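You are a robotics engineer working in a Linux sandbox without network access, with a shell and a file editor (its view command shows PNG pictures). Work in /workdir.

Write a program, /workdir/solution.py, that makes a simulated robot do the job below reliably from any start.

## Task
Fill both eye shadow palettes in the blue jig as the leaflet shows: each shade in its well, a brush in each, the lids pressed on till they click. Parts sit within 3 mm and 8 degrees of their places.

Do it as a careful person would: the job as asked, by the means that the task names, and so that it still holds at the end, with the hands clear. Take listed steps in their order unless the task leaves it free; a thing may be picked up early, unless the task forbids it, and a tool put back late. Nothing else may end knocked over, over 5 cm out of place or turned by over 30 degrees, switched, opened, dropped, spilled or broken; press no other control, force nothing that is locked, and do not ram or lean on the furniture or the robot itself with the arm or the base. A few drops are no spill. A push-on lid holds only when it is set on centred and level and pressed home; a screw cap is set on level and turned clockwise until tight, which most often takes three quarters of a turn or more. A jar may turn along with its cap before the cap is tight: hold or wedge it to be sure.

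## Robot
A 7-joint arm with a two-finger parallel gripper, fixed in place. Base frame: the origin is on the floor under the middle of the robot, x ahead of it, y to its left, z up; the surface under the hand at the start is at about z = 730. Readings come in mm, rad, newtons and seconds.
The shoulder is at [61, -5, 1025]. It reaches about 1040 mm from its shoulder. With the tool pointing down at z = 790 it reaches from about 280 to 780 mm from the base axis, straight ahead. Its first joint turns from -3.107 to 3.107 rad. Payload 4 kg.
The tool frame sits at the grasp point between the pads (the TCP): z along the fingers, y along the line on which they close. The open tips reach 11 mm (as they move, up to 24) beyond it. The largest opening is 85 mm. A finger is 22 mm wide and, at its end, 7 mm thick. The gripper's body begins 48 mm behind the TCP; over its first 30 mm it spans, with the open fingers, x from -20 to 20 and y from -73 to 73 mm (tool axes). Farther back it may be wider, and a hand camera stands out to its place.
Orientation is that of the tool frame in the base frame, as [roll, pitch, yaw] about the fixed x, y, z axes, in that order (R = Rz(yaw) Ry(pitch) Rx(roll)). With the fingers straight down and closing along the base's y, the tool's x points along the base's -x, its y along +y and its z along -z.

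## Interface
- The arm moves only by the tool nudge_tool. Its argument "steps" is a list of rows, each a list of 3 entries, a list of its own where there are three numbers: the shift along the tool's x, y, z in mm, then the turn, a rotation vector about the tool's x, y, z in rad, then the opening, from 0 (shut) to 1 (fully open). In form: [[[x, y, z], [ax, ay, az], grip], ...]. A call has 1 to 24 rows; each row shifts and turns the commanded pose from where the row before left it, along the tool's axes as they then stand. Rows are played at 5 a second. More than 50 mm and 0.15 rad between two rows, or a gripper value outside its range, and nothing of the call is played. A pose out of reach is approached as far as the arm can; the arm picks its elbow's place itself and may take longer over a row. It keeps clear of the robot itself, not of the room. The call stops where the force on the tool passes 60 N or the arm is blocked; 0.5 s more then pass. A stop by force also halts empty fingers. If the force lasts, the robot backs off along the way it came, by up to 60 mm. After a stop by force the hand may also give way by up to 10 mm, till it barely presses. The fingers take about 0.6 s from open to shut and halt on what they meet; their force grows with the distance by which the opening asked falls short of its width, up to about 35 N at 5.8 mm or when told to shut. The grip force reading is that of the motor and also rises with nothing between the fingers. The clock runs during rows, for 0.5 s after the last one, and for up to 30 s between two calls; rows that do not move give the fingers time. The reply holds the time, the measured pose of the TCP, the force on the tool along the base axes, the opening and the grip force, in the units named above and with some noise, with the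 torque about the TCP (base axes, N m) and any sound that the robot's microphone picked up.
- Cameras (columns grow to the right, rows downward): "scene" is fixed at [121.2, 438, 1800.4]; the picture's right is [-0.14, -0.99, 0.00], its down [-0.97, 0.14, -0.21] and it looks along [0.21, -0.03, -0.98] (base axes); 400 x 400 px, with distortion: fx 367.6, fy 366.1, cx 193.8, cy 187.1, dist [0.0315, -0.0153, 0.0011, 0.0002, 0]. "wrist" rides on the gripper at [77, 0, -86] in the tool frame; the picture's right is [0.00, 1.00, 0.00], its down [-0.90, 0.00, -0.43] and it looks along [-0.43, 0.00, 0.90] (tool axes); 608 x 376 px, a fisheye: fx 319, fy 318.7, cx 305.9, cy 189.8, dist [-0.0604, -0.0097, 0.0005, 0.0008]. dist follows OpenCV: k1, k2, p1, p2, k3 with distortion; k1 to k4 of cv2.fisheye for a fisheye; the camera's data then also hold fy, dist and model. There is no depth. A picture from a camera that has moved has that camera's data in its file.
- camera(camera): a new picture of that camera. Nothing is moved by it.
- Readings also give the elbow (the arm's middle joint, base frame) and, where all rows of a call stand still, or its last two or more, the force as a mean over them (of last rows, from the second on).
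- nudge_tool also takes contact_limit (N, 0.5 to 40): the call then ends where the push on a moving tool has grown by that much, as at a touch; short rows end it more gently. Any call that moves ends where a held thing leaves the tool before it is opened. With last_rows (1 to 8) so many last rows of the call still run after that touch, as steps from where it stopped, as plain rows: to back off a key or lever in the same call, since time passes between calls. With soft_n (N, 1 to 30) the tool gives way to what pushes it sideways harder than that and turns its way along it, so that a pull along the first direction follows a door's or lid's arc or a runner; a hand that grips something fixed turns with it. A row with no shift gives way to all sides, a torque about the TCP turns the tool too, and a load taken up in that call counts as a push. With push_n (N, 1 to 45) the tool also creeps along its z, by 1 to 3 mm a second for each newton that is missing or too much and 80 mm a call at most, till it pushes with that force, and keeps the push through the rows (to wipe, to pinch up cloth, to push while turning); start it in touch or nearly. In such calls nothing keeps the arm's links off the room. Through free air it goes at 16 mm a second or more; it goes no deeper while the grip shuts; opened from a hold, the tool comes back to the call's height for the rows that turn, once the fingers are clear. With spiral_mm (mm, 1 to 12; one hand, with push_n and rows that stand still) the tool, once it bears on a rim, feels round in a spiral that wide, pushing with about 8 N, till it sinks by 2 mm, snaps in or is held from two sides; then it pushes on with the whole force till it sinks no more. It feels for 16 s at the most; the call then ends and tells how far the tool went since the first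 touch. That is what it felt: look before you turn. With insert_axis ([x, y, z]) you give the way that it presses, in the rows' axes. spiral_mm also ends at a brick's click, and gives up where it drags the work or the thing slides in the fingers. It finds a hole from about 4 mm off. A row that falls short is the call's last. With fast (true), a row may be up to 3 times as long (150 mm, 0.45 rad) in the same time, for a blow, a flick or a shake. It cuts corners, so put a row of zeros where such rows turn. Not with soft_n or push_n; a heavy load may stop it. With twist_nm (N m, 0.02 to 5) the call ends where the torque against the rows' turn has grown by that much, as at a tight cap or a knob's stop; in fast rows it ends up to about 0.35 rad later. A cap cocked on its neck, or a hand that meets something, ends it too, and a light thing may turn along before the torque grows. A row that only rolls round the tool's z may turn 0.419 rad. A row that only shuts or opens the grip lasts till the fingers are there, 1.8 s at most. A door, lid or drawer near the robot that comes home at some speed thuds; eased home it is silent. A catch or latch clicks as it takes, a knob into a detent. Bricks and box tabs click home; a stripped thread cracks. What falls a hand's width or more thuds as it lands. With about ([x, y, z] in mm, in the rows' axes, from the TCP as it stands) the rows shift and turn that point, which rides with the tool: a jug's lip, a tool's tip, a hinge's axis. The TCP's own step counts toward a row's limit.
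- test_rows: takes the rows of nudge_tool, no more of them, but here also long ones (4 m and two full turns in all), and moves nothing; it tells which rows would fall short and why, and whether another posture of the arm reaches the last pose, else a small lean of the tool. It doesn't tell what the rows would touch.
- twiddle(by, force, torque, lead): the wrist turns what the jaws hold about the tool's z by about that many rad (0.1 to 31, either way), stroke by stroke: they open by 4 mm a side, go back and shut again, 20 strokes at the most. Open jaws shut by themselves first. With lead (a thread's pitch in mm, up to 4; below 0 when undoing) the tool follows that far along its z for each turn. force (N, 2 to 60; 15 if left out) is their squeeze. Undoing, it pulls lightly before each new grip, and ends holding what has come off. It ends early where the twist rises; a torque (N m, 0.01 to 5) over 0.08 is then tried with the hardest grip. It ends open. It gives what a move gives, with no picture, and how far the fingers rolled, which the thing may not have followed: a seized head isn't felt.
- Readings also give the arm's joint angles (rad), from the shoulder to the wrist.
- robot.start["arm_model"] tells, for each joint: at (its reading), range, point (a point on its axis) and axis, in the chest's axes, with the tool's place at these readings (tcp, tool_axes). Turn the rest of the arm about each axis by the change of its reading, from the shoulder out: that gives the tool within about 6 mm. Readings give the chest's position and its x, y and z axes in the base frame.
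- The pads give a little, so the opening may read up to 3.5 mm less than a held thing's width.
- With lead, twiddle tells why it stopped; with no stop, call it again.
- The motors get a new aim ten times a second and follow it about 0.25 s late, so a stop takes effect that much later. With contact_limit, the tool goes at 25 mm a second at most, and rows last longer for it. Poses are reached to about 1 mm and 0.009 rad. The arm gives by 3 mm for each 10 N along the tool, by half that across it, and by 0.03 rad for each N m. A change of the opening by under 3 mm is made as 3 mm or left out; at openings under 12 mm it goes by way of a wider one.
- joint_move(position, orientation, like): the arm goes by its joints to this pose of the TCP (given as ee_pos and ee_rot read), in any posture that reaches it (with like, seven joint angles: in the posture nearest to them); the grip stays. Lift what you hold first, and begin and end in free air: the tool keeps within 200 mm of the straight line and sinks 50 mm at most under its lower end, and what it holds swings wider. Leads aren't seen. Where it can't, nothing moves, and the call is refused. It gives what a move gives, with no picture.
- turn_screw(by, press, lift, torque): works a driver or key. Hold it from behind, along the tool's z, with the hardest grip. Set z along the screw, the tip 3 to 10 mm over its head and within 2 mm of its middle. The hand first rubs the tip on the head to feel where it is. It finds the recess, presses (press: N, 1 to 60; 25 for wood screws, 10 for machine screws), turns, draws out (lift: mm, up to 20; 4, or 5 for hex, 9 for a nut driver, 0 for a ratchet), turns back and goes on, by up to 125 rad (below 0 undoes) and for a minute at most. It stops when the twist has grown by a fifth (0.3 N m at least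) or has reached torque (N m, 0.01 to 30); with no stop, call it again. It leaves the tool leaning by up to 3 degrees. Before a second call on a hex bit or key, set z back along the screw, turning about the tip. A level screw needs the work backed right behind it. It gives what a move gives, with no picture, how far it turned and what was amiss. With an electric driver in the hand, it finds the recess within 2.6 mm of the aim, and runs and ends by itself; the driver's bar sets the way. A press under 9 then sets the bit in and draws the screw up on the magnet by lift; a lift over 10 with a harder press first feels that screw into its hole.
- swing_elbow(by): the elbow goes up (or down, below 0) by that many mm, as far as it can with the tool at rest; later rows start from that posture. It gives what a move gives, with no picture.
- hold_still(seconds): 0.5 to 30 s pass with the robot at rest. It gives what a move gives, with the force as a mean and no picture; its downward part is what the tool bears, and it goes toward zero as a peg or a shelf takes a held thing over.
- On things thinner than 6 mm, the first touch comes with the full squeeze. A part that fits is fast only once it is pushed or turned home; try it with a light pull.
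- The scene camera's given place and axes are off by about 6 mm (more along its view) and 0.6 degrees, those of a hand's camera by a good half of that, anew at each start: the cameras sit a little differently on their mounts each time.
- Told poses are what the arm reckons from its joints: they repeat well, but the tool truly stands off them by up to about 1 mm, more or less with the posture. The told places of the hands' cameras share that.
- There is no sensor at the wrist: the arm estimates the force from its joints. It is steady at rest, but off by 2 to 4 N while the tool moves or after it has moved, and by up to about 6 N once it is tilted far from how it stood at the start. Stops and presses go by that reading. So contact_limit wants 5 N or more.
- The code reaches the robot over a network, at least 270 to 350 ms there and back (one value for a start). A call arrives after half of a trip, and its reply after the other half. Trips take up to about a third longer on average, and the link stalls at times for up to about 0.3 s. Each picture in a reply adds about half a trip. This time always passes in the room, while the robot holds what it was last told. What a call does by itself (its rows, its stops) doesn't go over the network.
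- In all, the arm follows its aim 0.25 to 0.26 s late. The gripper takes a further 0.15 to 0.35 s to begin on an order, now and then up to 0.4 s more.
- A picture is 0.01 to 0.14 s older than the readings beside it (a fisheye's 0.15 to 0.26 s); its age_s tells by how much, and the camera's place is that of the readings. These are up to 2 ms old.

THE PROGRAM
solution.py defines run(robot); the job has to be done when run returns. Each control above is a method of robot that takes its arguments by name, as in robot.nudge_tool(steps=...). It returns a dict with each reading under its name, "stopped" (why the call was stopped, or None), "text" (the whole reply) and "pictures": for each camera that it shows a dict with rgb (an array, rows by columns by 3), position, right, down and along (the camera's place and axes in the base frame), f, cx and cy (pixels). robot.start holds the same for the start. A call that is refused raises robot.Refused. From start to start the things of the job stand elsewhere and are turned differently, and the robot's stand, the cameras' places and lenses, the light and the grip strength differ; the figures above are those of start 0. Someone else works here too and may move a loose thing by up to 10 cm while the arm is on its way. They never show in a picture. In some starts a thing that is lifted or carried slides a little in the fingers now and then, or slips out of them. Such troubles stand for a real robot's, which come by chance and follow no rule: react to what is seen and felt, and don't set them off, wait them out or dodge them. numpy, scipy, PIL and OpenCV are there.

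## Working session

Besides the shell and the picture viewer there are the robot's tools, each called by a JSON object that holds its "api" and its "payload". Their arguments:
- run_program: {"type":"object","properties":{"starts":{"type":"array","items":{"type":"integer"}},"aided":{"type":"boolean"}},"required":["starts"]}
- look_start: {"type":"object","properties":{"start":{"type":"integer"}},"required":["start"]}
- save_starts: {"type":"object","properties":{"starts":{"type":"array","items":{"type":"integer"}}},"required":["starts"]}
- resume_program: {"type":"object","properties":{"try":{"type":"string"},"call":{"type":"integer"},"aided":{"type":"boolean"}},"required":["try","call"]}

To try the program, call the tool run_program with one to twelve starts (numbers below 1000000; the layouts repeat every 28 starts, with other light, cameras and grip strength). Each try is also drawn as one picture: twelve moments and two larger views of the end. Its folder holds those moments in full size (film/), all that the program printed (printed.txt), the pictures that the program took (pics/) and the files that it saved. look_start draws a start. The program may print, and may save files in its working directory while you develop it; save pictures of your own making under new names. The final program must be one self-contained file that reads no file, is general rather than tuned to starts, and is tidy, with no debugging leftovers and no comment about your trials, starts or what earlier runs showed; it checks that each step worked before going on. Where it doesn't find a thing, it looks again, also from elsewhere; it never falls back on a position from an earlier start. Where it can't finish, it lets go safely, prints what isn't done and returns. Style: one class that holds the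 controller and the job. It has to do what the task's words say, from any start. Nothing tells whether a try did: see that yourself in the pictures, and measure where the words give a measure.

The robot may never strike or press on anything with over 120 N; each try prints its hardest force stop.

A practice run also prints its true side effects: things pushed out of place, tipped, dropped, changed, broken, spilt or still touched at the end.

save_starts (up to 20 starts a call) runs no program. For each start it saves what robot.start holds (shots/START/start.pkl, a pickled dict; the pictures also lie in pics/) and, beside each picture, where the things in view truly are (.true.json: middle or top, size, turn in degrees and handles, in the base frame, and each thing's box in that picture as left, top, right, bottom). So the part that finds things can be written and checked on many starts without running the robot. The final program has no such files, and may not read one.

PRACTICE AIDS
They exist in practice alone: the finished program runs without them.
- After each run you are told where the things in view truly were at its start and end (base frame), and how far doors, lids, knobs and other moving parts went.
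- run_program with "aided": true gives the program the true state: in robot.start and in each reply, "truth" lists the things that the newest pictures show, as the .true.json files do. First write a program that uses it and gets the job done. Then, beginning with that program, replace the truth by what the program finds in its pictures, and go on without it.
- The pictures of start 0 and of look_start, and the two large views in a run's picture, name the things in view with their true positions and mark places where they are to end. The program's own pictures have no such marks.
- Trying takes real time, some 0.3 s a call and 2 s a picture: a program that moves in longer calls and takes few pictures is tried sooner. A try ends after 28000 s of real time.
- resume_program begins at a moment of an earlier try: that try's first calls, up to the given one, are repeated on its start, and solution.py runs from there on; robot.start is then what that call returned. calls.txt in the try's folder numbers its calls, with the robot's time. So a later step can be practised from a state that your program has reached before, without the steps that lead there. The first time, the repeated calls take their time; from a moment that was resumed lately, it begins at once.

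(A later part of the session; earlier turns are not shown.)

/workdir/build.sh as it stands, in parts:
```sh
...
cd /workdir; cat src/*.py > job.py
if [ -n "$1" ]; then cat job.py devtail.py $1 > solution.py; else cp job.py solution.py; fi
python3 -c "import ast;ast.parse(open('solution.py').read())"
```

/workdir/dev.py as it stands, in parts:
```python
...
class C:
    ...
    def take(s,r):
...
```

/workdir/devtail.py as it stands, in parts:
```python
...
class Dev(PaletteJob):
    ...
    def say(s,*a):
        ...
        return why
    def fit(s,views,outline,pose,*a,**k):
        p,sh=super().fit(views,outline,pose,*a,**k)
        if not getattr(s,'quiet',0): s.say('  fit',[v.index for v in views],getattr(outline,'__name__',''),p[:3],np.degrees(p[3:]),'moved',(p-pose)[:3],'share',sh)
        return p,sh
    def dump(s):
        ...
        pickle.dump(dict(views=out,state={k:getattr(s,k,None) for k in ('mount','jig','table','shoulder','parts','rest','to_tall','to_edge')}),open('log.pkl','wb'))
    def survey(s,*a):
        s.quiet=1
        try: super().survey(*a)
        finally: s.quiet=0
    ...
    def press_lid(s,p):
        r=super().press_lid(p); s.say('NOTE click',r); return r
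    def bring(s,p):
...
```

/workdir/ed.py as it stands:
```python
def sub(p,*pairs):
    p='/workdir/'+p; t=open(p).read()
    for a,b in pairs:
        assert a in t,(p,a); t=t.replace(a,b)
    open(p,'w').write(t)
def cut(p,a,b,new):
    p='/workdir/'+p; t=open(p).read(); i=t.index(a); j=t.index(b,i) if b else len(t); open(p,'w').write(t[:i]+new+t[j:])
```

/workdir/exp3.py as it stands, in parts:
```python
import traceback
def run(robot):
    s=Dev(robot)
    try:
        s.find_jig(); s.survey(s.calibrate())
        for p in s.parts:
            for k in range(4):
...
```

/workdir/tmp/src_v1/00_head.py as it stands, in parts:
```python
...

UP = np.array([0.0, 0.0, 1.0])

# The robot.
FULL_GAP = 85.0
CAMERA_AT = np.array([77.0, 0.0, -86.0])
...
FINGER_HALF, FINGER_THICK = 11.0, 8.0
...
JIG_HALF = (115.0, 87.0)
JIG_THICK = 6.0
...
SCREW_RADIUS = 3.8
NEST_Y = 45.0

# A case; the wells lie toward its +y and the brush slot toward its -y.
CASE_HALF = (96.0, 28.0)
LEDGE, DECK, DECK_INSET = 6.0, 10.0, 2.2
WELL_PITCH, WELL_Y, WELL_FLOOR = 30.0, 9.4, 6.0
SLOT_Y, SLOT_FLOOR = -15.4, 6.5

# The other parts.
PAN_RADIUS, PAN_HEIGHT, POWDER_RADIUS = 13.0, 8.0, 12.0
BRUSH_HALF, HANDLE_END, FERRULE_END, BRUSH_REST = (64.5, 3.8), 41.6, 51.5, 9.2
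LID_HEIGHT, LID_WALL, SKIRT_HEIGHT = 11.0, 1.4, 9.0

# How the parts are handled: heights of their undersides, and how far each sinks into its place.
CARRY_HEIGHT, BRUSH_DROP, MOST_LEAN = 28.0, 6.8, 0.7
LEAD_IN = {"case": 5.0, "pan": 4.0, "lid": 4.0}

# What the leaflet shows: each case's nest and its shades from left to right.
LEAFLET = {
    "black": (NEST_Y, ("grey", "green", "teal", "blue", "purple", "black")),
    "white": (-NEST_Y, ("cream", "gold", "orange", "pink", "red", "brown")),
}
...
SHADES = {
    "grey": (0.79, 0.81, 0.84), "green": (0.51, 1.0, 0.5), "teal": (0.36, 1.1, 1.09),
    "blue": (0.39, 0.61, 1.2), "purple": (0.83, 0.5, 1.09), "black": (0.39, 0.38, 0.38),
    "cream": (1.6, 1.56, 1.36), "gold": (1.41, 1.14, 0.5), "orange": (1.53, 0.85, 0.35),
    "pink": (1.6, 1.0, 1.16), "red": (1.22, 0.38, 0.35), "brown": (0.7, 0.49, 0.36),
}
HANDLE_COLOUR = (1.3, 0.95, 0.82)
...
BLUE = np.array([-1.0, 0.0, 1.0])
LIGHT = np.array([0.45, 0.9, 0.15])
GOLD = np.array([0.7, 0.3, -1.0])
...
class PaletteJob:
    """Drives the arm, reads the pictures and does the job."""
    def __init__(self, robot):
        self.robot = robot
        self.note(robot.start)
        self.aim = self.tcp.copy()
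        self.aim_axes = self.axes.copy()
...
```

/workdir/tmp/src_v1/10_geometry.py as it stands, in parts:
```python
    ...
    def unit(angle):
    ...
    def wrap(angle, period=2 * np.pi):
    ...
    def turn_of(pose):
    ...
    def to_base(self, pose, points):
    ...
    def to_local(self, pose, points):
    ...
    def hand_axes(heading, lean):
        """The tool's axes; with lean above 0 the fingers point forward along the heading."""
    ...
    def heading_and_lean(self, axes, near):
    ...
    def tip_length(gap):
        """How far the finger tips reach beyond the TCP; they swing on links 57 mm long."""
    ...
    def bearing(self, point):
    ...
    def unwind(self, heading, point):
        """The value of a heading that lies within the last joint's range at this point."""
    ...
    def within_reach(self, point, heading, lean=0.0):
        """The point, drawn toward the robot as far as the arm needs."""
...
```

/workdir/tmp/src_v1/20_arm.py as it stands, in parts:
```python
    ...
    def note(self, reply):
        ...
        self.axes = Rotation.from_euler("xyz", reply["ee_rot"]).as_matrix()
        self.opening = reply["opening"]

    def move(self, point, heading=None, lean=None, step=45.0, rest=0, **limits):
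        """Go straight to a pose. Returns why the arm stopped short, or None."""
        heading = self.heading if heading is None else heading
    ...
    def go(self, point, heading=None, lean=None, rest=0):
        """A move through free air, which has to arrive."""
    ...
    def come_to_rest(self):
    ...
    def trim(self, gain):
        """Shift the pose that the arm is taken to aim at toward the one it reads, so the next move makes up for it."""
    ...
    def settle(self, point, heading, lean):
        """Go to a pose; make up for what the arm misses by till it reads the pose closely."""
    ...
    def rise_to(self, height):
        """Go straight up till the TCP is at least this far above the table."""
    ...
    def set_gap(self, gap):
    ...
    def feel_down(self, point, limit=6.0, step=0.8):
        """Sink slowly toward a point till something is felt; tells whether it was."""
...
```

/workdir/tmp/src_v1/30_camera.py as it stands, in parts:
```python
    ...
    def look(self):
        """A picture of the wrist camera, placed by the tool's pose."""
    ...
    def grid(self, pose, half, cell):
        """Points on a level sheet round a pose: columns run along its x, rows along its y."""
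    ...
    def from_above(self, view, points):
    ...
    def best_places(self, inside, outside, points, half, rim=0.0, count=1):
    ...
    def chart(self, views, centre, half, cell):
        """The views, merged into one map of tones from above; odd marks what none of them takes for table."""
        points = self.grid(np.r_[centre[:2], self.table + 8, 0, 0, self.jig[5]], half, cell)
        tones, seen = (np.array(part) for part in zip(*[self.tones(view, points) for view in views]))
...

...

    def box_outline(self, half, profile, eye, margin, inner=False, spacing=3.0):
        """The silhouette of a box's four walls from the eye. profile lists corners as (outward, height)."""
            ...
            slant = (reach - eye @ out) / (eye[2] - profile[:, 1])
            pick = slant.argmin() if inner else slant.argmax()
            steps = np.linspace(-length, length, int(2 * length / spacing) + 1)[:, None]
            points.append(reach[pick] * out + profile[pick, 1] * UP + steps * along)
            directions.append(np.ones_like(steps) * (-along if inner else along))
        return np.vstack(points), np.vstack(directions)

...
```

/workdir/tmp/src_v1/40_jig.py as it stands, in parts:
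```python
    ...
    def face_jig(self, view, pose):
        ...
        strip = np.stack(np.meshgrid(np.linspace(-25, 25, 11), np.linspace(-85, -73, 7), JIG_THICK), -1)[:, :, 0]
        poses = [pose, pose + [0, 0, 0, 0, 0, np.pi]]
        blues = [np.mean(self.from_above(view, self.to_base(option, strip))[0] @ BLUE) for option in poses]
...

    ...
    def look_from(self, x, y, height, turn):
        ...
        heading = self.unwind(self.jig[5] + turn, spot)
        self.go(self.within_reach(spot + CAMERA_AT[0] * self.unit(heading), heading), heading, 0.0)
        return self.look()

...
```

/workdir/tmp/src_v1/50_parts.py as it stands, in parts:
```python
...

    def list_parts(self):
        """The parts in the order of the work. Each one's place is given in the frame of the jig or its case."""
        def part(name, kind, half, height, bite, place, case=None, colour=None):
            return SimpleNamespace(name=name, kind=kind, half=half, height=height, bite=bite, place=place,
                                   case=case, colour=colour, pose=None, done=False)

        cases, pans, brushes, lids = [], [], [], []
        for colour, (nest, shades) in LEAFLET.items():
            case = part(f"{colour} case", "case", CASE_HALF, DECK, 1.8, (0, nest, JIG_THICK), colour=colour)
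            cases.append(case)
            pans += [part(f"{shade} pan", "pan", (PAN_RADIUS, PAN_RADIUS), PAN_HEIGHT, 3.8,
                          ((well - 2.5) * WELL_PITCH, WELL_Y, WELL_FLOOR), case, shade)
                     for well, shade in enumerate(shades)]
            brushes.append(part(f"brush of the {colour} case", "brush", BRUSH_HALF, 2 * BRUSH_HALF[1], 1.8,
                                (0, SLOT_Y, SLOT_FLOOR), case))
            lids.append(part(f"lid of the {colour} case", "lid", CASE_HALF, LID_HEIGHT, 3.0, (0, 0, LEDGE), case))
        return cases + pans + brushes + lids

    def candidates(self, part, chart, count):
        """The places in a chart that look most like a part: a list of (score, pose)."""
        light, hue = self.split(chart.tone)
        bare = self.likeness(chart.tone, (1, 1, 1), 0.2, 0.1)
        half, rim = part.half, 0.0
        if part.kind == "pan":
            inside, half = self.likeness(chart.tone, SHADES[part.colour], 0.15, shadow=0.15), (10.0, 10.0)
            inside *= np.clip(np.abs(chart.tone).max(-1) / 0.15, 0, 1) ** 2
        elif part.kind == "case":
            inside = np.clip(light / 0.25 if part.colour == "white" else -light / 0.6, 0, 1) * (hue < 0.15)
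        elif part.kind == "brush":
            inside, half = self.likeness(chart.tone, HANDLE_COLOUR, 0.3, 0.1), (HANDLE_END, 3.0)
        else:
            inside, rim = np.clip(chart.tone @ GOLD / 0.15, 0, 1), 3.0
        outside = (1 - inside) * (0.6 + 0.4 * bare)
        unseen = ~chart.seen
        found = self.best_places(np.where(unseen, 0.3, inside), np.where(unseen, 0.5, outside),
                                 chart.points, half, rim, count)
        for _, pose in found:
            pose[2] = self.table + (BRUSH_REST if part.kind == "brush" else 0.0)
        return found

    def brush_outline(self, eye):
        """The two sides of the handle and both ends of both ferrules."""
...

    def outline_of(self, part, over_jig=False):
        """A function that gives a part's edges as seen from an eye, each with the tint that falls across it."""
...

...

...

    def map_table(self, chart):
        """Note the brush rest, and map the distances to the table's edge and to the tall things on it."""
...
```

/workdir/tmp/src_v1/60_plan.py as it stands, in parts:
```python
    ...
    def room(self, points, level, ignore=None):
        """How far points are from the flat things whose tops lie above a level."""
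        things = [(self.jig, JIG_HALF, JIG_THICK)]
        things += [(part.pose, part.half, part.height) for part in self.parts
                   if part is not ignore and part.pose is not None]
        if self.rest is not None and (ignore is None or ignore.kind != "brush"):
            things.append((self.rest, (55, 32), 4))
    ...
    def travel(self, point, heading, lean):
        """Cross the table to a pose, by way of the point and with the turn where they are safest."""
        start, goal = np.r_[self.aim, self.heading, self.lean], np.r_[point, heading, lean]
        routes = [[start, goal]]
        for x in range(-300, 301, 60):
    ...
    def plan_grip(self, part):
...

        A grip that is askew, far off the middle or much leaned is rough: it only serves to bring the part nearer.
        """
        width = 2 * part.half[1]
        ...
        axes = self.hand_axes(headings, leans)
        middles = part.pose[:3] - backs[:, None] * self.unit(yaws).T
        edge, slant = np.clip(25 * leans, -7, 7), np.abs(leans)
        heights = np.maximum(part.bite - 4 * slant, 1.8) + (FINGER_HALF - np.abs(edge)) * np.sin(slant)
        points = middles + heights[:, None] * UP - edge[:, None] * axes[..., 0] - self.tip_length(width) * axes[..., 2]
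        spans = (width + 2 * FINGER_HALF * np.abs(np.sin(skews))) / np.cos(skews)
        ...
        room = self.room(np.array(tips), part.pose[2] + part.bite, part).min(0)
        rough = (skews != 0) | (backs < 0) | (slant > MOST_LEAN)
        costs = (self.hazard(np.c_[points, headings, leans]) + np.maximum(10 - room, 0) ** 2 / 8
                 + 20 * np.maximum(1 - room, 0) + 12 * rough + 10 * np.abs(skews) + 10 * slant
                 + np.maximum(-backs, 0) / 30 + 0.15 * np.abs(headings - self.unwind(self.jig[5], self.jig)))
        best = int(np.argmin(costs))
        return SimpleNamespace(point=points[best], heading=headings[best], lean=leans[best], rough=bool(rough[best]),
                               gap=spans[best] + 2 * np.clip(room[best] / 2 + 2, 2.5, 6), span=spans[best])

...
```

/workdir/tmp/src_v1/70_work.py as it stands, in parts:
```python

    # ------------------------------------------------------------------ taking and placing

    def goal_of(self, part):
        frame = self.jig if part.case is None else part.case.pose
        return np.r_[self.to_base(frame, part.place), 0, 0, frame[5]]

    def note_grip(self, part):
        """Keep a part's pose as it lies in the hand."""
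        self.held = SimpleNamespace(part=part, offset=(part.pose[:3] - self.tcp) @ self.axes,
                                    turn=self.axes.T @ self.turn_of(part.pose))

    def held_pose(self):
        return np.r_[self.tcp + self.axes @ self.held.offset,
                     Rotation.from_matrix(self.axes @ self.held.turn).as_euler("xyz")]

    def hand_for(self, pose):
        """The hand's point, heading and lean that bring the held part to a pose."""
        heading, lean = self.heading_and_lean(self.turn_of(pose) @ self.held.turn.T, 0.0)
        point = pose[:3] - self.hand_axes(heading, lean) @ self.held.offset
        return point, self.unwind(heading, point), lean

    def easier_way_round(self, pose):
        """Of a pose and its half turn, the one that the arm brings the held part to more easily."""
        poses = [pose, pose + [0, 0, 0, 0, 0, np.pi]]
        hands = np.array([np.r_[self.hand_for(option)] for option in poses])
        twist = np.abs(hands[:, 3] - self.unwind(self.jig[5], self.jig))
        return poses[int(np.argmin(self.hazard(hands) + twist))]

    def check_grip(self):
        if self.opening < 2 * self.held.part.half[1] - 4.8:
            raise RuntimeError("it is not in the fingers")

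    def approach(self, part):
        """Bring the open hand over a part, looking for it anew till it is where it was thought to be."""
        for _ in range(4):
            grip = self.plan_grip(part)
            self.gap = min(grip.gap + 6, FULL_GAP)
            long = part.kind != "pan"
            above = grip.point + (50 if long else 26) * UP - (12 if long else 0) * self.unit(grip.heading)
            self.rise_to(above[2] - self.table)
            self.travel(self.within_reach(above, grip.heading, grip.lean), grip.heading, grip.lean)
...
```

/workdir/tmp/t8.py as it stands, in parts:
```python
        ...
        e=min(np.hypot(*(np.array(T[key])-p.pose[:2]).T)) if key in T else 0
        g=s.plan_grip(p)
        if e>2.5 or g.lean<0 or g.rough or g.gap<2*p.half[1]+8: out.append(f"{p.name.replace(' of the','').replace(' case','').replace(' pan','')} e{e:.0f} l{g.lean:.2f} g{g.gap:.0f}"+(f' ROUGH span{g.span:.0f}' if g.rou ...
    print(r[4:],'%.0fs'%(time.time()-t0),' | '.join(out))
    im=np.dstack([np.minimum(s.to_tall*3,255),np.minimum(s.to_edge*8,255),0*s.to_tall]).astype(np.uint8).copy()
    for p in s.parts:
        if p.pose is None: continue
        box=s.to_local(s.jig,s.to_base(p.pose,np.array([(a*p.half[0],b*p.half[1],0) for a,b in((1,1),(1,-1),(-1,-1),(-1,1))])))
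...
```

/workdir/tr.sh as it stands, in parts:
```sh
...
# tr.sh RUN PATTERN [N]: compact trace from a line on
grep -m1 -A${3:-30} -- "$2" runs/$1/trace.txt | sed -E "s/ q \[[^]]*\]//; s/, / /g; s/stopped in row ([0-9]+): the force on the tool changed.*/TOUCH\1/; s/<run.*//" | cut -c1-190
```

```bash
cd /workdir && python3 - <<'E'
from ed import *
sub('src/00_head.py',
("NEST_Y = 45.0\n","NEST_Y = 45.0\nBRACKET_X, BRACKET_HALF, BRACKET_HEIGHT = 88.0, (14.0, 34.0), 12.0\n"),
("""LEDGE, DECK, DECK_INSET = 6.0, 10.0, 2.2
WELL_PITCH, WELL_Y, WELL_FLOOR = 30.0, 9.4, 6.0
SLOT_Y, SLOT_FLOOR = -15.4, 6.5
""","""LEDGE, DECK, DECK_INSET = 6.0, 10.0, 2.6
WELL_PITCH, WELL_Y, WELL_RADIUS, WELL_FLOOR = 30.0, 9.3, 14.4, 6.0
SLOT_HALF, SLOT_Y, SLOT_FLOOR = (67.0, 5.6), -15.1, 6.5
"""),
("LID_HEIGHT, LID_WALL, SKIRT_HEIGHT = 11.0, 1.4, 9.0","LID_HEIGHT, SKIRT_HEIGHT = 11.0, 8.3"),
("""CARRY_HEIGHT, BRUSH_DROP, MOST_LEAN = 28.0, 6.8, 0.7
LEAD_IN = {"case": 5.0, "pan": 4.0, "lid": 4.0}
""","""CARRY_HEIGHT = {"case": 34.0, "pan": 28.0, "brush": 30.0, "lid": 34.0}
LEAD_IN = {"case": 5.0, "pan": 4.0, "lid": 4.0}
BRUSH_DROP, MOST_LEAN, MOST_TRIES = 6.8, 0.8, 10
"""),
("""        self.robot = robot
        self.note""","""        self.robot = robot
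        self.clicked = False
        self.note"""))
sub('src/20_arm.py',("""        self.opening = reply["opening"]
""","""        self.opening = reply["opening"]
        self.clicked |= any("heard" in line and ("snap" in line or "click" in line)
                            for line in reply.get("text", "").splitlines())
"""))
sub('src/30_camera.py',
("np.r_[centre[:2], self.table + 8, 0, 0, self.jig[5]]","np.r_[centre[:2], centre[2] + 8, 0, 0, self.jig[5]]"),
("margin, inner=False, spacing=3.0)","margin, spacing=3.0)"),
("            pick = slant.argmin() if inner else slant.argmax()\n","            pick = slant.argmax()\n"),
("(-along if inner else along)","along"))
cut('src/50_parts.py',"    def list_parts","    def brush_outline",'''    def list_parts(self):
        """The parts in the order of the work. Each one's place is given in the frame of the jig or its case.

        bite is how far above its underside the finger tips take a part; astray marks one that doesn't lie flat on
        the table, last is where it was lost and shunned lists the headings at which a finger met something.
        """
        def part(name, kind, half, height, bite, place, case=None, colour=None):
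            return SimpleNamespace(name=name, kind=kind, half=half, height=height, bite=bite, place=place,
                                   case=case, colour=colour, pose=None, astray=False, last=None, shunned=[],
                                   tries=0, done=False)

        cases, pans, brushes, lids = [], [], [], []
        for colour, (nest, shades) in LEAFLET.items():
            case = part(f"{colour} case", "case", CASE_HALF, DECK, 1.8, (0, nest, JIG_THICK), colour=colour)
            cases.append(case)
            pans += [part(f"{shade} pan", "pan", (PAN_RADIUS, PAN_RADIUS), PAN_HEIGHT, 3.8,
                          ((well - 2.5) * WELL_PITCH, WELL_Y, WELL_FLOOR), case, shade)
                     for well, shade in enumerate(shades)]
            brushes.append(part(f"brush of the {colour} case", "brush", BRUSH_HALF, 2 * BRUSH_HALF[1], 1.8,
                                (0, SLOT_Y, SLOT_FLOOR), case))
            lids.append(part(f"lid of the {colour} case", "lid", CASE_HALF, LID_HEIGHT, 3.0, (0, 0, LEDGE), case))
        return cases + pans + brushes + lids

    def candidates(self, part, chart, anywhere):
        """The places in a chart that look most like a part: a list of (score, pose)."""
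        light, hue = self.split(chart.tone)
        half, rim, count = part.half, 0.0, 3
        if part.kind == "pan":
            inside = self.likeness(chart.tone, SHADES[part.colour], 0.15, shadow=0.4 if anywhere else 0.15)
            inside *= np.clip(np.abs(chart.tone).max(-1) / 0.15, 0, 1) ** 2
            half, count = (10.0, 10.0), 3 if anywhere else 6
        elif part.kind == "case":
            inside = np.clip(light / 0.25 if part.colour == "white" else -light / 0.6, 0, 1) * (hue < 0.15)
        elif part.kind == "brush":
            inside, half = self.likeness(chart.tone, HANDLE_COLOUR, 0.3, 0.1), (HANDLE_END, 3.0)
        else:
            inside, rim = np.clip(ndimage.white_tophat(chart.tone @ GOLD, 8) / 0.15 - 0.3, 0, 1), 3.0
        outside = (1 - inside) * (0.6 + 0.4 * self.likeness(chart.tone, (1, 1, 1), 0.2, 0.1))
        inside, outside = np.where(chart.seen, inside, 0.3), np.where(chart.seen, outside, 0.5)
        found = self.best_places(inside, outside, chart.points, half, rim, count)
        if part.kind == "pan" and anywhere:
            # On something of its own colour a pan shows only by its rim.
            found += self.best_places(1 - inside, inside, chart.points, (PAN_RADIUS - 0.5,) * 2, 0.8, 2)
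        if part.kind == "case":
            found += [(score, pose + HALF_TURN) for score, pose in found]
        return found

''')
sub('src/00_head.py',("UP = np.array([0.0, 0.0, 1.0])\n","UP = np.array([0.0, 0.0, 1.0])\nHALF_TURN = np.array([0.0, 0.0, 0.0, 0.0, 0.0, np.pi])\n"))
sub('src/40_jig.py',("pose + [0, 0, 0, 0, 0, np.pi]","pose + HALF_TURN"))
cut('src/50_parts.py',"    def outline_of","    def map_table",'''    def outline_of(self, part):
        """A function that gives a part's edges as seen from an eye, each with the tint that falls across it."""
        def pan(_):
            shade = np.array(SHADES[part.colour])
            hue = shade - shade.mean()
            tint = {"black": -LIGHT, "grey": np.zeros(3)}.get(part.colour, 1.4 * hue / np.linalg.norm(hue))
            return [self.circle(0, 0, PAN_HEIGHT, POWDER_RADIUS, 72) + (tint,)]

        def case(eye):
            tint = (LIGHT if part.colour == "white" else -LIGHT) - BLUE
            walls = self.box_outline(CASE_HALF, [(0, 0), (0, LEDGE), (-DECK_INSET, DECK)], eye, 5)
            points, directions = self.box_outline(SLOT_HALF, [(0, DECK)], eye, 2, spacing=6)
            wells = [self.circle(x * WELL_PITCH, WELL_Y, DECK, WELL_RADIUS, 20) for x in np.arange(-2.5, 3)]
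            return [walls + (tint,), (points + [0, SLOT_Y, 0], directions, -LIGHT)] + [
                well + (-LIGHT,) for well in wells]

        def lid(eye):
            return [self.box_outline(CASE_HALF, [(0, 0), (0, SKIRT_HEIGHT)], eye, 5) + (GOLD,)]

        return {"pan": pan, "case": case, "lid": lid, "brush": self.brush_outline}[part.kind]

    def fit_part(self, part, views, pose, slack, reaches=(10, 5, 3, 2)):
        """Fit a part from several starts round a pose; the best pose and the share of its outline that matched."""
        starts = [pose]
        if part.kind != "pan":
            starts += [pose + np.r_[x * self.unit(pose[5]), 0, 0, 0] for x in (-7, 7)]
            if slack[2] > 1:
                starts += [start - np.r_[5 * UP, 0, 0, 0] for start in starts]
        elif slack[3] > 0.2:
            starts += [pose + np.r_[3 * UP, 0.6 * self.unit(way)] for way in np.arange(6) * np.pi / 3]
        best, best_share = pose, 0.0
        for start in starts:
            fitted, share = self.fit(views, self.outline_of(part), start, slack, reaches)
            if share > best_share + 0.02:
                best, best_share = fitted, share
            if best_share > 0.92:
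                break
        return best, best_share

    def shade_at(self, chart, pose):
        """The shade that the chart shows at a pose, if any."""
        disc = (np.linalg.norm((chart.points - pose[:3])[..., :2], axis=-1) < 7) & chart.seen
        if not disc.any():
            return None
        tone = np.median(chart.tone[disc], 0)
        likes = {name: self.likeness(tone, colour, shadow=0.4) for name, colour in SHADES.items()}
        return max(likes, key=likes.get) if max(likes.values()) > 0.2 else None

    def spot(self, part, chart, views, level, near=None, anywhere=False):
        """The best match for a part in a chart, apart from the known parts of its kind: (merit, pose or None).

        The part lies flat at the level; with anywhere, only near that level and maybe askew. near is a pose
        where it is expected.
        """
        pan = part.kind == "pan"
        slack = np.array([5, 5, 0, 0, 0, 0 if pan else 0.06])
        if anywhere:
            slack[2:5] = 5, 0 if part.kind == "brush" else 0.3, 0.3 if pan else 0.1
        others = [other.pose[:3] for other in self.parts
                  if other is not part and other.kind == part.kind and other.pose is not None]
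        guesses = self.candidates(part, chart, anywhere) + ([] if near is None else [(0.5, near.copy())])
        best, best_merit = None, 0.0
        for score, guess in guesses:
            guess[2] = level
            showing = [view for view in views if self.from_above(view, self.grid(guess, part.half, 9))[1].mean() > 0.5]
            if score < (0.1 if anywhere else 0.25) or len(showing) <= anywhere or (
                    self.to_tall is not None and self.read_map(self.to_tall, guess[None, :3])[0] < 16):
                continue
            showing.sort(key=lambda view: np.linalg.norm(view.origin - guess[:3]))
            pose, share = self.fit_part(part, showing[:3], guess, slack)
            if (share < (0.6 if pan and (anywhere or near is not None) else 0.4)
                    or pan and self.shade_at(chart, pose) != part.colour
                    or any(np.linalg.norm(pose[:3] - other) < (7 if pan else 20) for other in others)):
                continue
            merit = share + (0.2 * score if anywhere else score - 0.2 * (self.room(pose[:3], level, part) < 0))
            if near is not None and not anywhere:
                merit -= np.linalg.norm(pose[:2] - near[:2]) / 300
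            if merit > best_merit:
                best, best_merit = pose, merit
        return best_merit, best

    def survey(self, views=(), shift=0.0):
        """Look over the whole table for the parts whose place isn't known; map what stands in the way."""
        self.rise_to(170)
        self.gap = FULL_GAP
        views = list(views) + [self.look_from(x + shift, y - abs(shift) / 2, 200, turn) for x, y, turn in (
            (-130, -70, np.pi), (-170, 70, np.pi), (0, 0, -np.pi / 2), (130, -90, 0), (200, 70, 0))]
        chart = self.chart(views, self.jig, (660, 400), 2)
        # The grey pan is easily taken for a shadow, so it is sought among what all else leaves over.
        for part in sorted(self.parts, key=lambda part: part.colour == "grey"):
            if part.colour == "grey" and self.to_tall is None:
                self.map_table(chart)
            if part.pose is None:
                part.pose = self.spot(part, chart, views, self.table + BRUSH_REST * (part.kind == "brush"))[1]
                part.astray = False

    def look_round(self, centre):
        """Three pictures of a spot from different sides."""
        self.rise_to(110)
        self.gap = FULL_GAP
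        x, y, turn = np.mgrid[-150:151:25, -150:151:25, -0.6:0.61:0.2].reshape(3, -1)
        points = np.c_[centre[0] + x, centre[1] + y, np.full_like(x, self.table + 110)]
        views = []
        for heading in sorted(self.bearing(centre) - np.pi + np.array([-2.0, 0.0, 2.0]),
                              reverse=bool(self.heading > self.bearing(centre) - np.pi)):
            poses = np.c_[points, heading + turn, 0 * x]
            best = poses[np.argmin(self.hazard(poses) + np.hypot(x, y) / 40 + 3 * np.abs(turn))]
            self.travel(best[:3], *best[3:])
            views.append(self.look())
        return views

    def look_for(self, part, centre):
        """Look for a part round a spot, whatever it may lie on; notes its pose, or None."""
        views = self.look_round(centre)
        goal = self.goal_of(part)
        matches = []
        for level in self.table + np.array([0.0, 9.0, 18.0]):
            for view in views:
                chart = self.chart([view], np.r_[centre[:2], level], (140 + part.half[0],) * 2,
                                   1 if part.kind == "pan" else 2)
                matches.append(self.spot(part, chart, views, level, goal if abs(goal[2] - level) < 4.5 else None, True))
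        part.pose, part.astray = max(matches, key=lambda match: match[0])[1], True
        for level in (self.table, self.table + BRUSH_REST)[:1 + (part.kind == "brush")]:
            if part.pose is not None and self.unevenness(part, level) < 3 and self.room(part.pose[:3], level, part) > 0:
                part.pose[2:5], part.astray = (level, 0, 0), False

    def unevenness(self, part, level):
        """How far a part's underside is off a level, at the most."""
        return abs(part.pose[2] - level) + np.hypot(*(part.half * np.sin(part.pose[[4, 3]])))

    def search(self, part):
        """Find a part anew: round where it was lost, on the jig, then all over the table."""
        for centre in () if part.last is None else (part.last, self.jig):
            self.look_for(part, centre)
            if part.pose is not None:
                if part.astray and np.linalg.norm(part.pose[:2] - centre[:2]) > 50:
                    self.look_for(part, part.pose)
                break
        if part.pose is None:
            self.survey(shift=40 * (part.tries % 3 - 1))
        if part.pose is None:
            raise RuntimeError("it was not found")

''')
sub('src/60_plan.py',
("""        things = [(self.jig, JIG_HALF, JIG_THICK)]
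""","""        things = [(self.jig, JIG_HALF, JIG_THICK)]
        things += [(np.r_[self.to_base(self.jig, [x, y, 0]), self.jig[3:]], BRACKET_HALF, BRACKET_HEIGHT)
                   for x in (-BRACKET_X, BRACKET_X) for y in (-NEST_Y, NEST_Y)]
"""),
("""        A grip that is askew, far off the middle or much leaned is rough: it only serves to bring the part nearer.
""","""        A grip that is askew or far off the middle is rough: it only serves to lay the part where it is easier to take.
"""),
("""        middles = part.pose[:3] - backs[:, None] * self.unit(yaws).T
        edge, slant = np.clip(25 * leans, -7, 7), np.abs(leans)
        heights = np.maximum(part.bite - 4 * slant, 1.8) + (FINGER_HALF - np.abs(edge)) * np.sin(slant)
""","""        normal = self.turn_of(part.pose)[:, 2]
        middles = part.pose[:3] - backs[:, None] * (self.unit(yaws).T - np.outer(normal @ self.unit(yaws), UP))
        bank = np.abs(axes[..., 1] @ normal)
        if part.astray:
            middles[:, 2] = np.maximum(middles[:, 2] - 2 - part.half[1] * bank, self.table)
        edge, slant = np.clip(25 * leans, -7, 7), np.abs(leans)
        heights = np.maximum(part.bite - 4 * slant, 1.8) + (FINGER_HALF - np.abs(edge)) * np.sin(slant)
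"""),
("rough = (skews != 0) | (backs < 0) | (slant > MOST_LEAN)","rough = (skews != 0) | (backs < 0) | part.astray"),
("""+ 10 * np.abs(skews) + 10 * slant
""","""+ 10 * np.abs(skews) + 10 * slant + 40 * bank
                 + sum(15 * np.cos(headings - heading) ** 16 for heading in part.shunned)
"""),
("""gap=spans[best] + 2 * np.clip(room[best] / 2 + 2, 2.5, 6), span=spans[best])""","""gap=min(spans[best] + 2 * np.clip(room[best] / 2 + 2, 2.5, 6), FULL_GAP))"""))
open('/workdir/src/70_work.py','w').write('''
    # ------------------------------------------------------------------ taking and placing

    def goal_of(self, part):
        frame = self.jig if part.case is None else part.case.pose
        return np.r_[self.to_base(frame, part.place), 0, 0, frame[5]]

    def sits(self, part, tolerance):
        """Whether a part's pose is that of its place."""
        goal = self.goal_of(part)
        turn = 0 if part.kind == "pan" else self.wrap(part.pose[5] - goal[5], np.pi * (1 + (part.kind == "case")))
        return (np.linalg.norm(part.pose[:2] - goal[:2]) < tolerance and abs(turn) * part.half[0] < tolerance
                and self.unevenness(part, goal[2]) < tolerance)

    def note_grip(self, part):
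        """Keep a part's pose as it lies in the hand."""
        self.held = SimpleNamespace(part=part, offset=(part.pose[:3] - self.tcp) @ self.axes,
                                    turn=self.axes.T @ self.turn_of(part.pose))

    def held_pose(self):
        return np.r_[self.tcp + self.axes @ self.held.offset,
                     Rotation.from_matrix(self.axes @ self.held.turn).as_euler("xyz")]

    def hand_for(self, pose):
        """The hand's point, heading and lean that bring the held part to a pose."""
        heading, lean = self.heading_and_lean(self.turn_of(pose) @ self.held.turn.T, 0.0)
        lean = np.clip(lean, -MOST_LEAN, MOST_LEAN)
        point = pose[:3] - self.hand_axes(heading, lean) @ self.held.offset
        return point, self.unwind(heading, point), lean

    def easier_way_round(self, pose):
        """Of a pose and its half turn, the one that the arm brings the held part to more easily."""
        poses = [pose, pose + HALF_TURN]
        hands = np.array([np.r_[self.hand_for(option)] for option in poses])
        twist = np.abs(hands[:, 3] - self.unwind(self.jig[5], self.jig))
        return poses[int(np.argmin(self.hazard(hands) + twist))]

    def holding(self):
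        return self.held is not None and self.opening > self.gap + 3

    def check_grip(self):
        if not self.holding():
            raise RuntimeError("it is not in the fingers")

    def approach(self, part):
        """Bring the open hand over a part, looking for it anew till it is where it was thought to be."""
        for _ in range(4):
            grip = self.plan_grip(part)
            long = part.kind != "pan"
            above = grip.point + (50 if long else 26) * UP - (12 if long else 0) * self.unit(grip.heading)
            self.rise_to(above[2] - self.table)
            self.gap = min(grip.gap + 6, FULL_GAP)
            self.travel(self.within_reach(above, grip.heading, grip.lean), grip.heading, grip.lean)
            if part.astray:
                return grip
            view = self.look()
            expected = part.pose
            chart = self.chart([view], expected, (130 + part.half[0],) * 2, 2)
            pose = self.spot(part, chart, [view], expected[2], expected)[1]
            if pose is None:
                raise RuntimeError("it is no longer where it was")
            part.pose = pose
            better = self.plan_grip(part)
            if np.linalg.norm(pose[:2] - expected[:2]) < 12 and (
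                    not long or abs(self.wrap(pose[5] - expected[5], np.pi)) < 0.2):
                if np.linalg.norm(better.point - grip.point) > 12 or abs(better.heading - grip.heading) > 0.3:
                    self.travel(better.point + (self.aim[2] - better.point[2]) * UP, better.heading, better.lean)
                return better
        raise RuntimeError("it could not be seen clearly")

    def pick(self, part):
        """Take a part and lift it to the carrying height. Tells whether the grip is a rough one."""
        grip = self.approach(part)
        width = 2 * part.half[1]
        self.gap = grip.gap
        self.go(grip.point + (part.height + (16 if part.astray else 3)) * UP, grip.heading, grip.lean, rest=3)
        self.trim(0.8)
        if self.feel_down(grip.point, 7.0, 1.2 if part.astray else 2.0):
            if self.tcp[2] - grip.point[2] > 1.5:
                part.shunned.append(grip.heading)
                if not part.astray:
                    raise RuntimeError("a finger landed on something")
            self.go(self.aim + (0.8 + self.tip_length(width) - self.tip_length(grip.gap)) * UP)
        self.set_gap(width - 12)
        # The pads square the part up and centre it between them.
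        tips = self.tcp + self.tip_length(width) * self.axes[:, 2]
        yaw = self.heading if part.kind == "pan" else part.pose[5]
        along = (part.pose[:3] - tips) @ self.unit(yaw)
        yaw += self.wrap(self.heading - yaw, np.pi)
        pitch = np.arcsin(self.turn_of(part.pose)[:, 2] @ self.unit(yaw))
        part.pose = np.r_[(tips + along * self.unit(yaw))[:2], part.pose[2], 0, pitch, yaw]
        self.note_grip(part)
        self.check_grip()
        self.go(self.aim + (CARRY_HEIGHT[part.kind] + (0 if part.astray else self.table - part.pose[2])) * UP)
        self.check_grip()
        return grip.rough

    def carry(self, pose):
        """Bring the held part over a pose."""
        self.travel(*self.hand_for(np.r_[pose[:2], self.table + CARRY_HEIGHT[self.held.part.kind], pose[3:]]))
        self.check_grip()

    def let_go(self):
        """Open a little and rise clear."""
        part, self.held = self.held.part, None
        self.set_gap(max(self.opening, 2 * part.half[1]) + 7)
        self.go(self.aim + (28 if part.kind == "pan" else 50) * UP)

    def lay_aside(self):
        """Lay the held part on the bare table."""
        part = self.held.part
        pose = self.easier_way_round(self.free_place(part))
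        self.carry(pose)
        self.go(self.aim - (CARRY_HEIGHT[part.kind] - 20) * UP)
        self.feel_down(self.aim - 28 * UP, step=1.2)
        self.check_grip()
        part.pose, part.astray, part.shunned = pose, False, []
        self.let_go()

    def measure_grip(self):
        """See how the part lies in the fingers."""
        part = self.held.part
        slack = {"pan": [2, 2, 0.3, 0.01, 0.05, 0], "brush": [3, 3, 0.5, 0, 0.05, 0.03]}.get(
            part.kind, [4, 4, 3, 0, 0.05, 0.03])
        pose, share = self.fit_part(part, [self.look()], self.held_pose(), slack, (12, 6, 3, 2))
        self.check_grip()
        if share < 0.45:
            raise RuntimeError("it is not seen in the fingers")
        part.pose = pose
        self.note_grip(part)

    def place(self, part):
        """Lower the held part into its place and let go."""
        goal = self.goal_of(part)
        if part.kind != "case":
            goal = self.easier_way_round(goal)
        self.carry(goal)
        for _ in range(3):
            self.measure_grip()
            point, heading, lean = self.hand_for(goal)
            if part.kind == "brush":
                self.settle(point + BRUSH_DROP * UP, heading, lean)
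                break
            self.settle(point + (LEAD_IN[part.kind] + 3.5) * UP, heading, lean)
            self.feel_down(point - 4 * UP)
            self.check_grip()
            if self.tcp[2] - point[2] < LEAD_IN[part.kind] - 1.5:
                break
            self.go(self.aim + 14 * UP)
        else:
            raise RuntimeError("it does not go into its place")
        part.pose = goal
        self.let_go()

    def check_place(self, part, views):
        """Measure a part where it belongs and tell whether it sits there."""
        slack = [2, 2, 0, 0.1, 0.1, 0] if part.kind == "pan" else [2, 2, 0, 0, 0, 0.02]
        part.pose, share = self.fit_part(part, views, self.goal_of(part), slack, (8, 4, 2, 2))
        return share > 0.5 and self.sits(part, 1.8)

    def press_lid(self, lid):
        """Press a lid home with the shut fingers, harder each time, till it clicks."""
        above = self.goal_of(lid)[:3] + (LID_HEIGHT + self.tip_length(0) + 10) * UP
        heading = self.unwind(self.heading, above)
        self.gap = 0.0
        self.travel(above + 25 * UP, heading, 0.0)
        self.go(above)
        self.feel_down(above - 16 * UP)
        if self.tcp[2] < above[2] - 6.5:
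            for force in (24, 36, 45):
                if not self.clicked:
                    self.move(self.aim, rest=8, push_n=force)
            if not self.clicked:
                self.move(self.aim - 3 * UP, step=0.5, rest=3)
        self.move(self.aim + 90 * UP, step=30, rest=4)
        self.trim(1.0)

    # ------------------------------------------------------------------ the job

    def check_filling(self, case):
        """Look at a case from both ends; what doesn't sit in it is to be done again. Tells whether all does."""
        self.rise_to(70)
        self.gap = FULL_GAP
        views = [self.look_from(x, case.place[1], 70, 0) for x in (10, 100)]
        filling = [part for part in self.parts if part.case is case and part.kind != "lid"]
        for part in filling:
            if not self.check_place(part, views):
                part.done, part.pose, part.last = False, None, self.goal_of(part)
        return all(part.done for part in filling)

    def bring(self, part):
        """One try at getting a part into its place."""
        if part.pose is None:
            self.search(part)
        if not self.sits(part, 2.6):
            if part.kind == "lid" and not part.astray and not self.check_filling(part.case):
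                return
            self.clicked = False
            if self.pick(part):
                self.lay_aside()
                return
            self.place(part)
            if not self.check_place(part, [self.look()]):
                raise RuntimeError("it does not sit in its place")
        if part.kind == "lid":
            self.press_lid(part)
            if not self.clicked:
                part.astray = True
                self.pick(part)
                self.lay_aside()
                return
        part.pose[2:5] = self.goal_of(part)[2:5]
        part.done = True

    def recover(self, part):
        """After a failed step: lay down what is still held, or note where the part was lost, and rise clear."""
        self.come_to_rest()
        if self.holding():
            try:
                self.rise_to(65)
                self.lay_aside()
                return
            except RuntimeError:
                if self.holding():
                    self.feel_down(np.r_[self.aim[:2], self.table + 20], step=2.0)
        if self.held is not None or part.pose is not None:
            part.last = part.pose if self.held is None else self.held_pose()
        self.held = part.pose = None
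        self.set_gap(max(self.opening + 7, self.gap))
        self.move(np.r_[self.aim[:2], max(self.aim[2], self.table + 80)])

    def next_part(self):
        """The first part that is still to be done and for which all is ready."""
        for part in self.parts:
            before = [other for other in self.parts if other is part.case
                      or part.kind == "lid" and other.case is part.case and other is not part]
            if not part.done and part.tries < MOST_TRIES and all(other.done for other in before):
                return part
        return None

    def set_up(self):
        """Find the jig and the parts; tells whether that worked."""
        for _ in range(3):
            try:
                self.find_jig()
                self.survey(self.calibrate())
                return True
            except RuntimeError as trouble:
                print(f"Setting up: {trouble}.")
                self.move(np.r_[self.aim[:2], max(self.aim[2], self.table + 200)])
        return False

    def run(self):
        ready = self.set_up()
        while ready and (part := self.next_part()):
            part.tries += 1
            try:
                self.bring(part)
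            except RuntimeError as trouble:
                print(f"The {part.name}: {trouble}.")
                self.recover(part)
        self.move(np.r_[self.aim[:2], max(self.aim[2], self.table + 150)])
        self.set_gap(FULL_GAP)
        left = [part.name for part in self.parts if not part.done]
        print(f"Not done: {', '.join(left)}." if left else "Both palettes are filled and shut.")


def run(robot):
    PaletteJob(robot).run()
''')
sub('devtail.py',
("""    def fit(s,views,outline,pose,*a,**k):
        p,sh=super().fit(views,outline,pose,*a,**k)
        if not getattr(s,'quiet',0): s.say('  fit',[v.index for v in views],getattr(outline,'__name__',''),""","""    def fit_part(s,part,views,pose,*a,**k):
        p,sh=super().fit_part(part,views,pose,*a,**k)
        if not getattr(s,'quiet',0): s.say('  fit',[v.index for v in views],part.kind,"""),
("""    def survey(s,*a):
        s.quiet=1
        try: super().survey(*a)""","""    def look_for(s,p,c):
        s.quiet=1
        try: super().look_for(p,c)
        finally: s.quiet=0
        s.say('NOTE look_for',len(s.log)-3,None if p.pose is None else np.r_[p.pose[:3],np.degrees(p.pose[3:])].round().astype(int).tolist(),'astray' if p.astray else '')
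    def recover(s,p):
        import sys
        s.say('FAIL',sys.exc_info()[1]); super().recover(p)
    def survey(s,*a,**k):
        s.quiet=1
        try: super().survey(*a,**k)"""),
("r=super().press_lid(p); s.say('NOTE click',r); return r","super().press_lid(p); s.say('NOTE click',s.clicked)"))
open('/workdir/exp3.py','w').write('''def run(robot):
    s=Dev(robot)
    try: s.run()
    finally: s.dump()
''')
sub('tmp/t8.py',("+(f' ROUGH span{g.span:.0f}' if g.rough else '')","+(' ROUGH' if g.rough else '')"),
("""        g=s.plan_grip(p)
""","""        g=s.plan_grip(p)
        if p.kind=='case':
            yaw=[t['yaw'] for v in V[:12] for t in v.truth if t['name'].startswith(p.colour+' pal')][0]; d=np.degrees(s.wrap(p.pose[5]-np.radians(yaw)))
            if abs(d)>1.5: out.append(f'{p.name} YAW {d:.0f}')
        if p.kind=='lid': out.append('lid%s'%s.to_local(s.jig,p.pose[:3])[:2].round().astype(int))
"""))
E
./build.sh exp3.py; nproc; ls runs | grep -E '^00[67]|^011|^012' | xargs -P 8 -n 1 python3 tmp/t8.py 2>&1 | cut -c1-250
```

```text
2
Traceback (most recent call last):
  File "/workdir/tmp/t8.py", line 7, in <module>
    t0=time.time(); s.survey(V[1:7]); T={}
                    ~~~~~~~~^^^^^^^^
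  File "/workdir/job.py", line 693, in survey
    views = list(views) + [self.look_from(x + shift, y - abs(shift) / 2, 200, turn) for x, y, turn in (
                           ~~~~~~~~~~~~~~^^^^^^^^^^^^^^^^^^^^^^^^^^^^^^^^^^^^^^^^^^
  File "/workdir/tmp/t8.py", line 5, in <lambda>
    s,V=load(r); it=iter(V[7:12]); s.look_from=lambda *a:next(it); s.rise_to=lambda h:None
                                                         ~~~~^^^^
StopIteration
start13 81s teal e1 l-0.48 g38 hz1 | brush black e3 l0.00 g20 hz0 | lid[-276  241] | lid[-295   32]
start1 81s orange e3 l0.00 g38 hz0 | lid[-278   22] | lid[-260  119]
start0 82s green e2 l-0.32 g38 hz0 | purple e1 l-0.08 g38 hz0 | orange e3 l0.00 g38 hz0 | lid[-227  228] | lid black e0 l-0.64 g68 hz0 | lid[-271   18]
start3 82s brush white e3 l0.00 g20 hz0 | lid[-259  248] | lid[-287   14]
start16 84s lid[-298  203] | lid black e0 l-0.64 g68 ROUGH hz0 | lid[-265   22]
start9 84s purple e3 l-0.64 g38 hz1 | gold e2 l-0.08 g38 hz0 | lid[-232  174] | lid black e0 l-0.64 g82 ROUGH hz20 | lid[-230   19] | lid white e0 l-0.16 g68 hz0
start4 84s blue e2 l-0.24 g38 hz0 | brush black e3 l0.00 g20 hz0 | brush white e3 l0.00 g20 hz0 | lid[-139  161] | lid[-253   30]
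start2 87s lid[-251  113] | lid black e0 l-0.40 g68 hz0 | lid[-256   21]
start6 69s lid[-196  130] | lid black e0 l-0.48 g82 ROUGH hz1 | lid[-240   15]
start7 68s cream e1 l-0.08 g38 hz0 | red e3 l0.00 g38 hz0 | lid[-69 159] | lid black e0 l-0.32 g68 hz11 | lid[-276   26]
start13 63s teal e1 l-0.48 g38 hz1 | lid[-276  246] | lid[-295   34]
start5 70s lid[-200  123] | lid black e0 l-0.56 g74 ROUGH hz0 | lid[-240   29] | lid white e0 l-0.08 g68 hz0
start0 65s green e1 l-0.32 g38 hz0 | purple e1 l-0.08 g38 hz0 | lid[-228  228] | lid black e0 l-0.64 g68 hz0 | lid[-271   17]
start16 65s lid[-297  203] | lid black e0 l-0.64 g68 ROUGH hz0 | lid[-265   22]
start3 63s lid[-257  248] | lid[-286   14]
start9 63s purple e2 l-0.64 g38 hz0 | gold e1 l-0.08 g38 hz0 | lid[-231  174] | lid black e0 l-0.64 g82 ROUGH hz19 | lid[-229   19] | lid white e0 l-0.16 g68 hz0
```

```bash
cd /workdir && python3 - <<'E'
from ed import *
sub('src/40_jig.py',("""        self.go(self.within_reach(spot + CAMERA_AT[0] * self.unit(heading), heading), heading, 0.0)
""","""        self.travel(self.within_reach(spot + CAMERA_AT[0] * self.unit(heading), heading), heading, 0.0)
"""))
sub('src/60_plan.py',("""        start, goal = np.r_[self.aim, self.heading, self.lean], np.r_[point, heading, lean]
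""","""        if self.to_tall is None:
            self.go(point, heading, lean)
            return
        start, goal = np.r_[self.aim, self.heading, self.lean], np.r_[point, heading, lean]
"""))
E
./build.sh exp3.py
cat > st.py <<'E'
#!/usr/bin/env python3
# st.py RUN: one line per try of a part that shows something unusual (-a: all)
import sys,re
ALL='-a' in sys.argv
for r in [a for a in sys.argv[1:] if a!='-a']:
    print('==',r); line=''; tag=''; odd=False
    def out():
        if line and (ALL or odd): print(line[:420])
    for l in open(f'/workdir/runs/{r}/trace.txt'):
        n=lambda s:[float(x) for x in re.findall(r'-?\d+\.?\d*(?:e-?\d+)?',s)]
        if l.startswith('BRING'):
            out(); odd=False; nm=0
            line=l[6:].strip().replace(' of the','').replace(' case','C').replace(' pan','')[:12].ljust(12)
        elif l.startswith('LOOK'): tag=l.split()[2].split('<')[0]; idx=l.split()[1]; par=l
        elif l.startswith(('FAIL','SURVEY','NOTE')):
            if 'missing []' not in l and 'click True' not in l or 'BRING' in l: odd=True
            line+=' !'+l.strip().replace('NOTE ','').replace(', ',',')[:64]
        elif l.startswith('  fit') and line and tag not in('approach',):
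            a=n(l.split(']',1)[1]); big=max(abs(a[6]),abs(a[7]))>1.4 or abs(a[8])>2 or a[9]<0.7
            if 'check_filling' in par and not big: continue
            if tag[0]=='m': nm+=1
            odd|=big or nm>1
            line+=f" {tag[:1]}{idx}({a[6]:.1f},{a[7]:.1f},{a[8]:.1f} t{a[3]:.0f},{a[4]:.0f} s{a[9]:.2f})"
        elif l.startswith('  grip') and line:
            a=n(l); g=f" l{a[4]:.2f}{'R' if 'True' in l else ''}"
            if (abs(a[4])>0.01 or 'True' in l) and g not in line: line+=g; odd|='True' in l
        elif 'stopped in' in l and line: line+=' T%.1f'%n(l.split('err')[1])[2]
    out()
E
```

```text
(no output)
```

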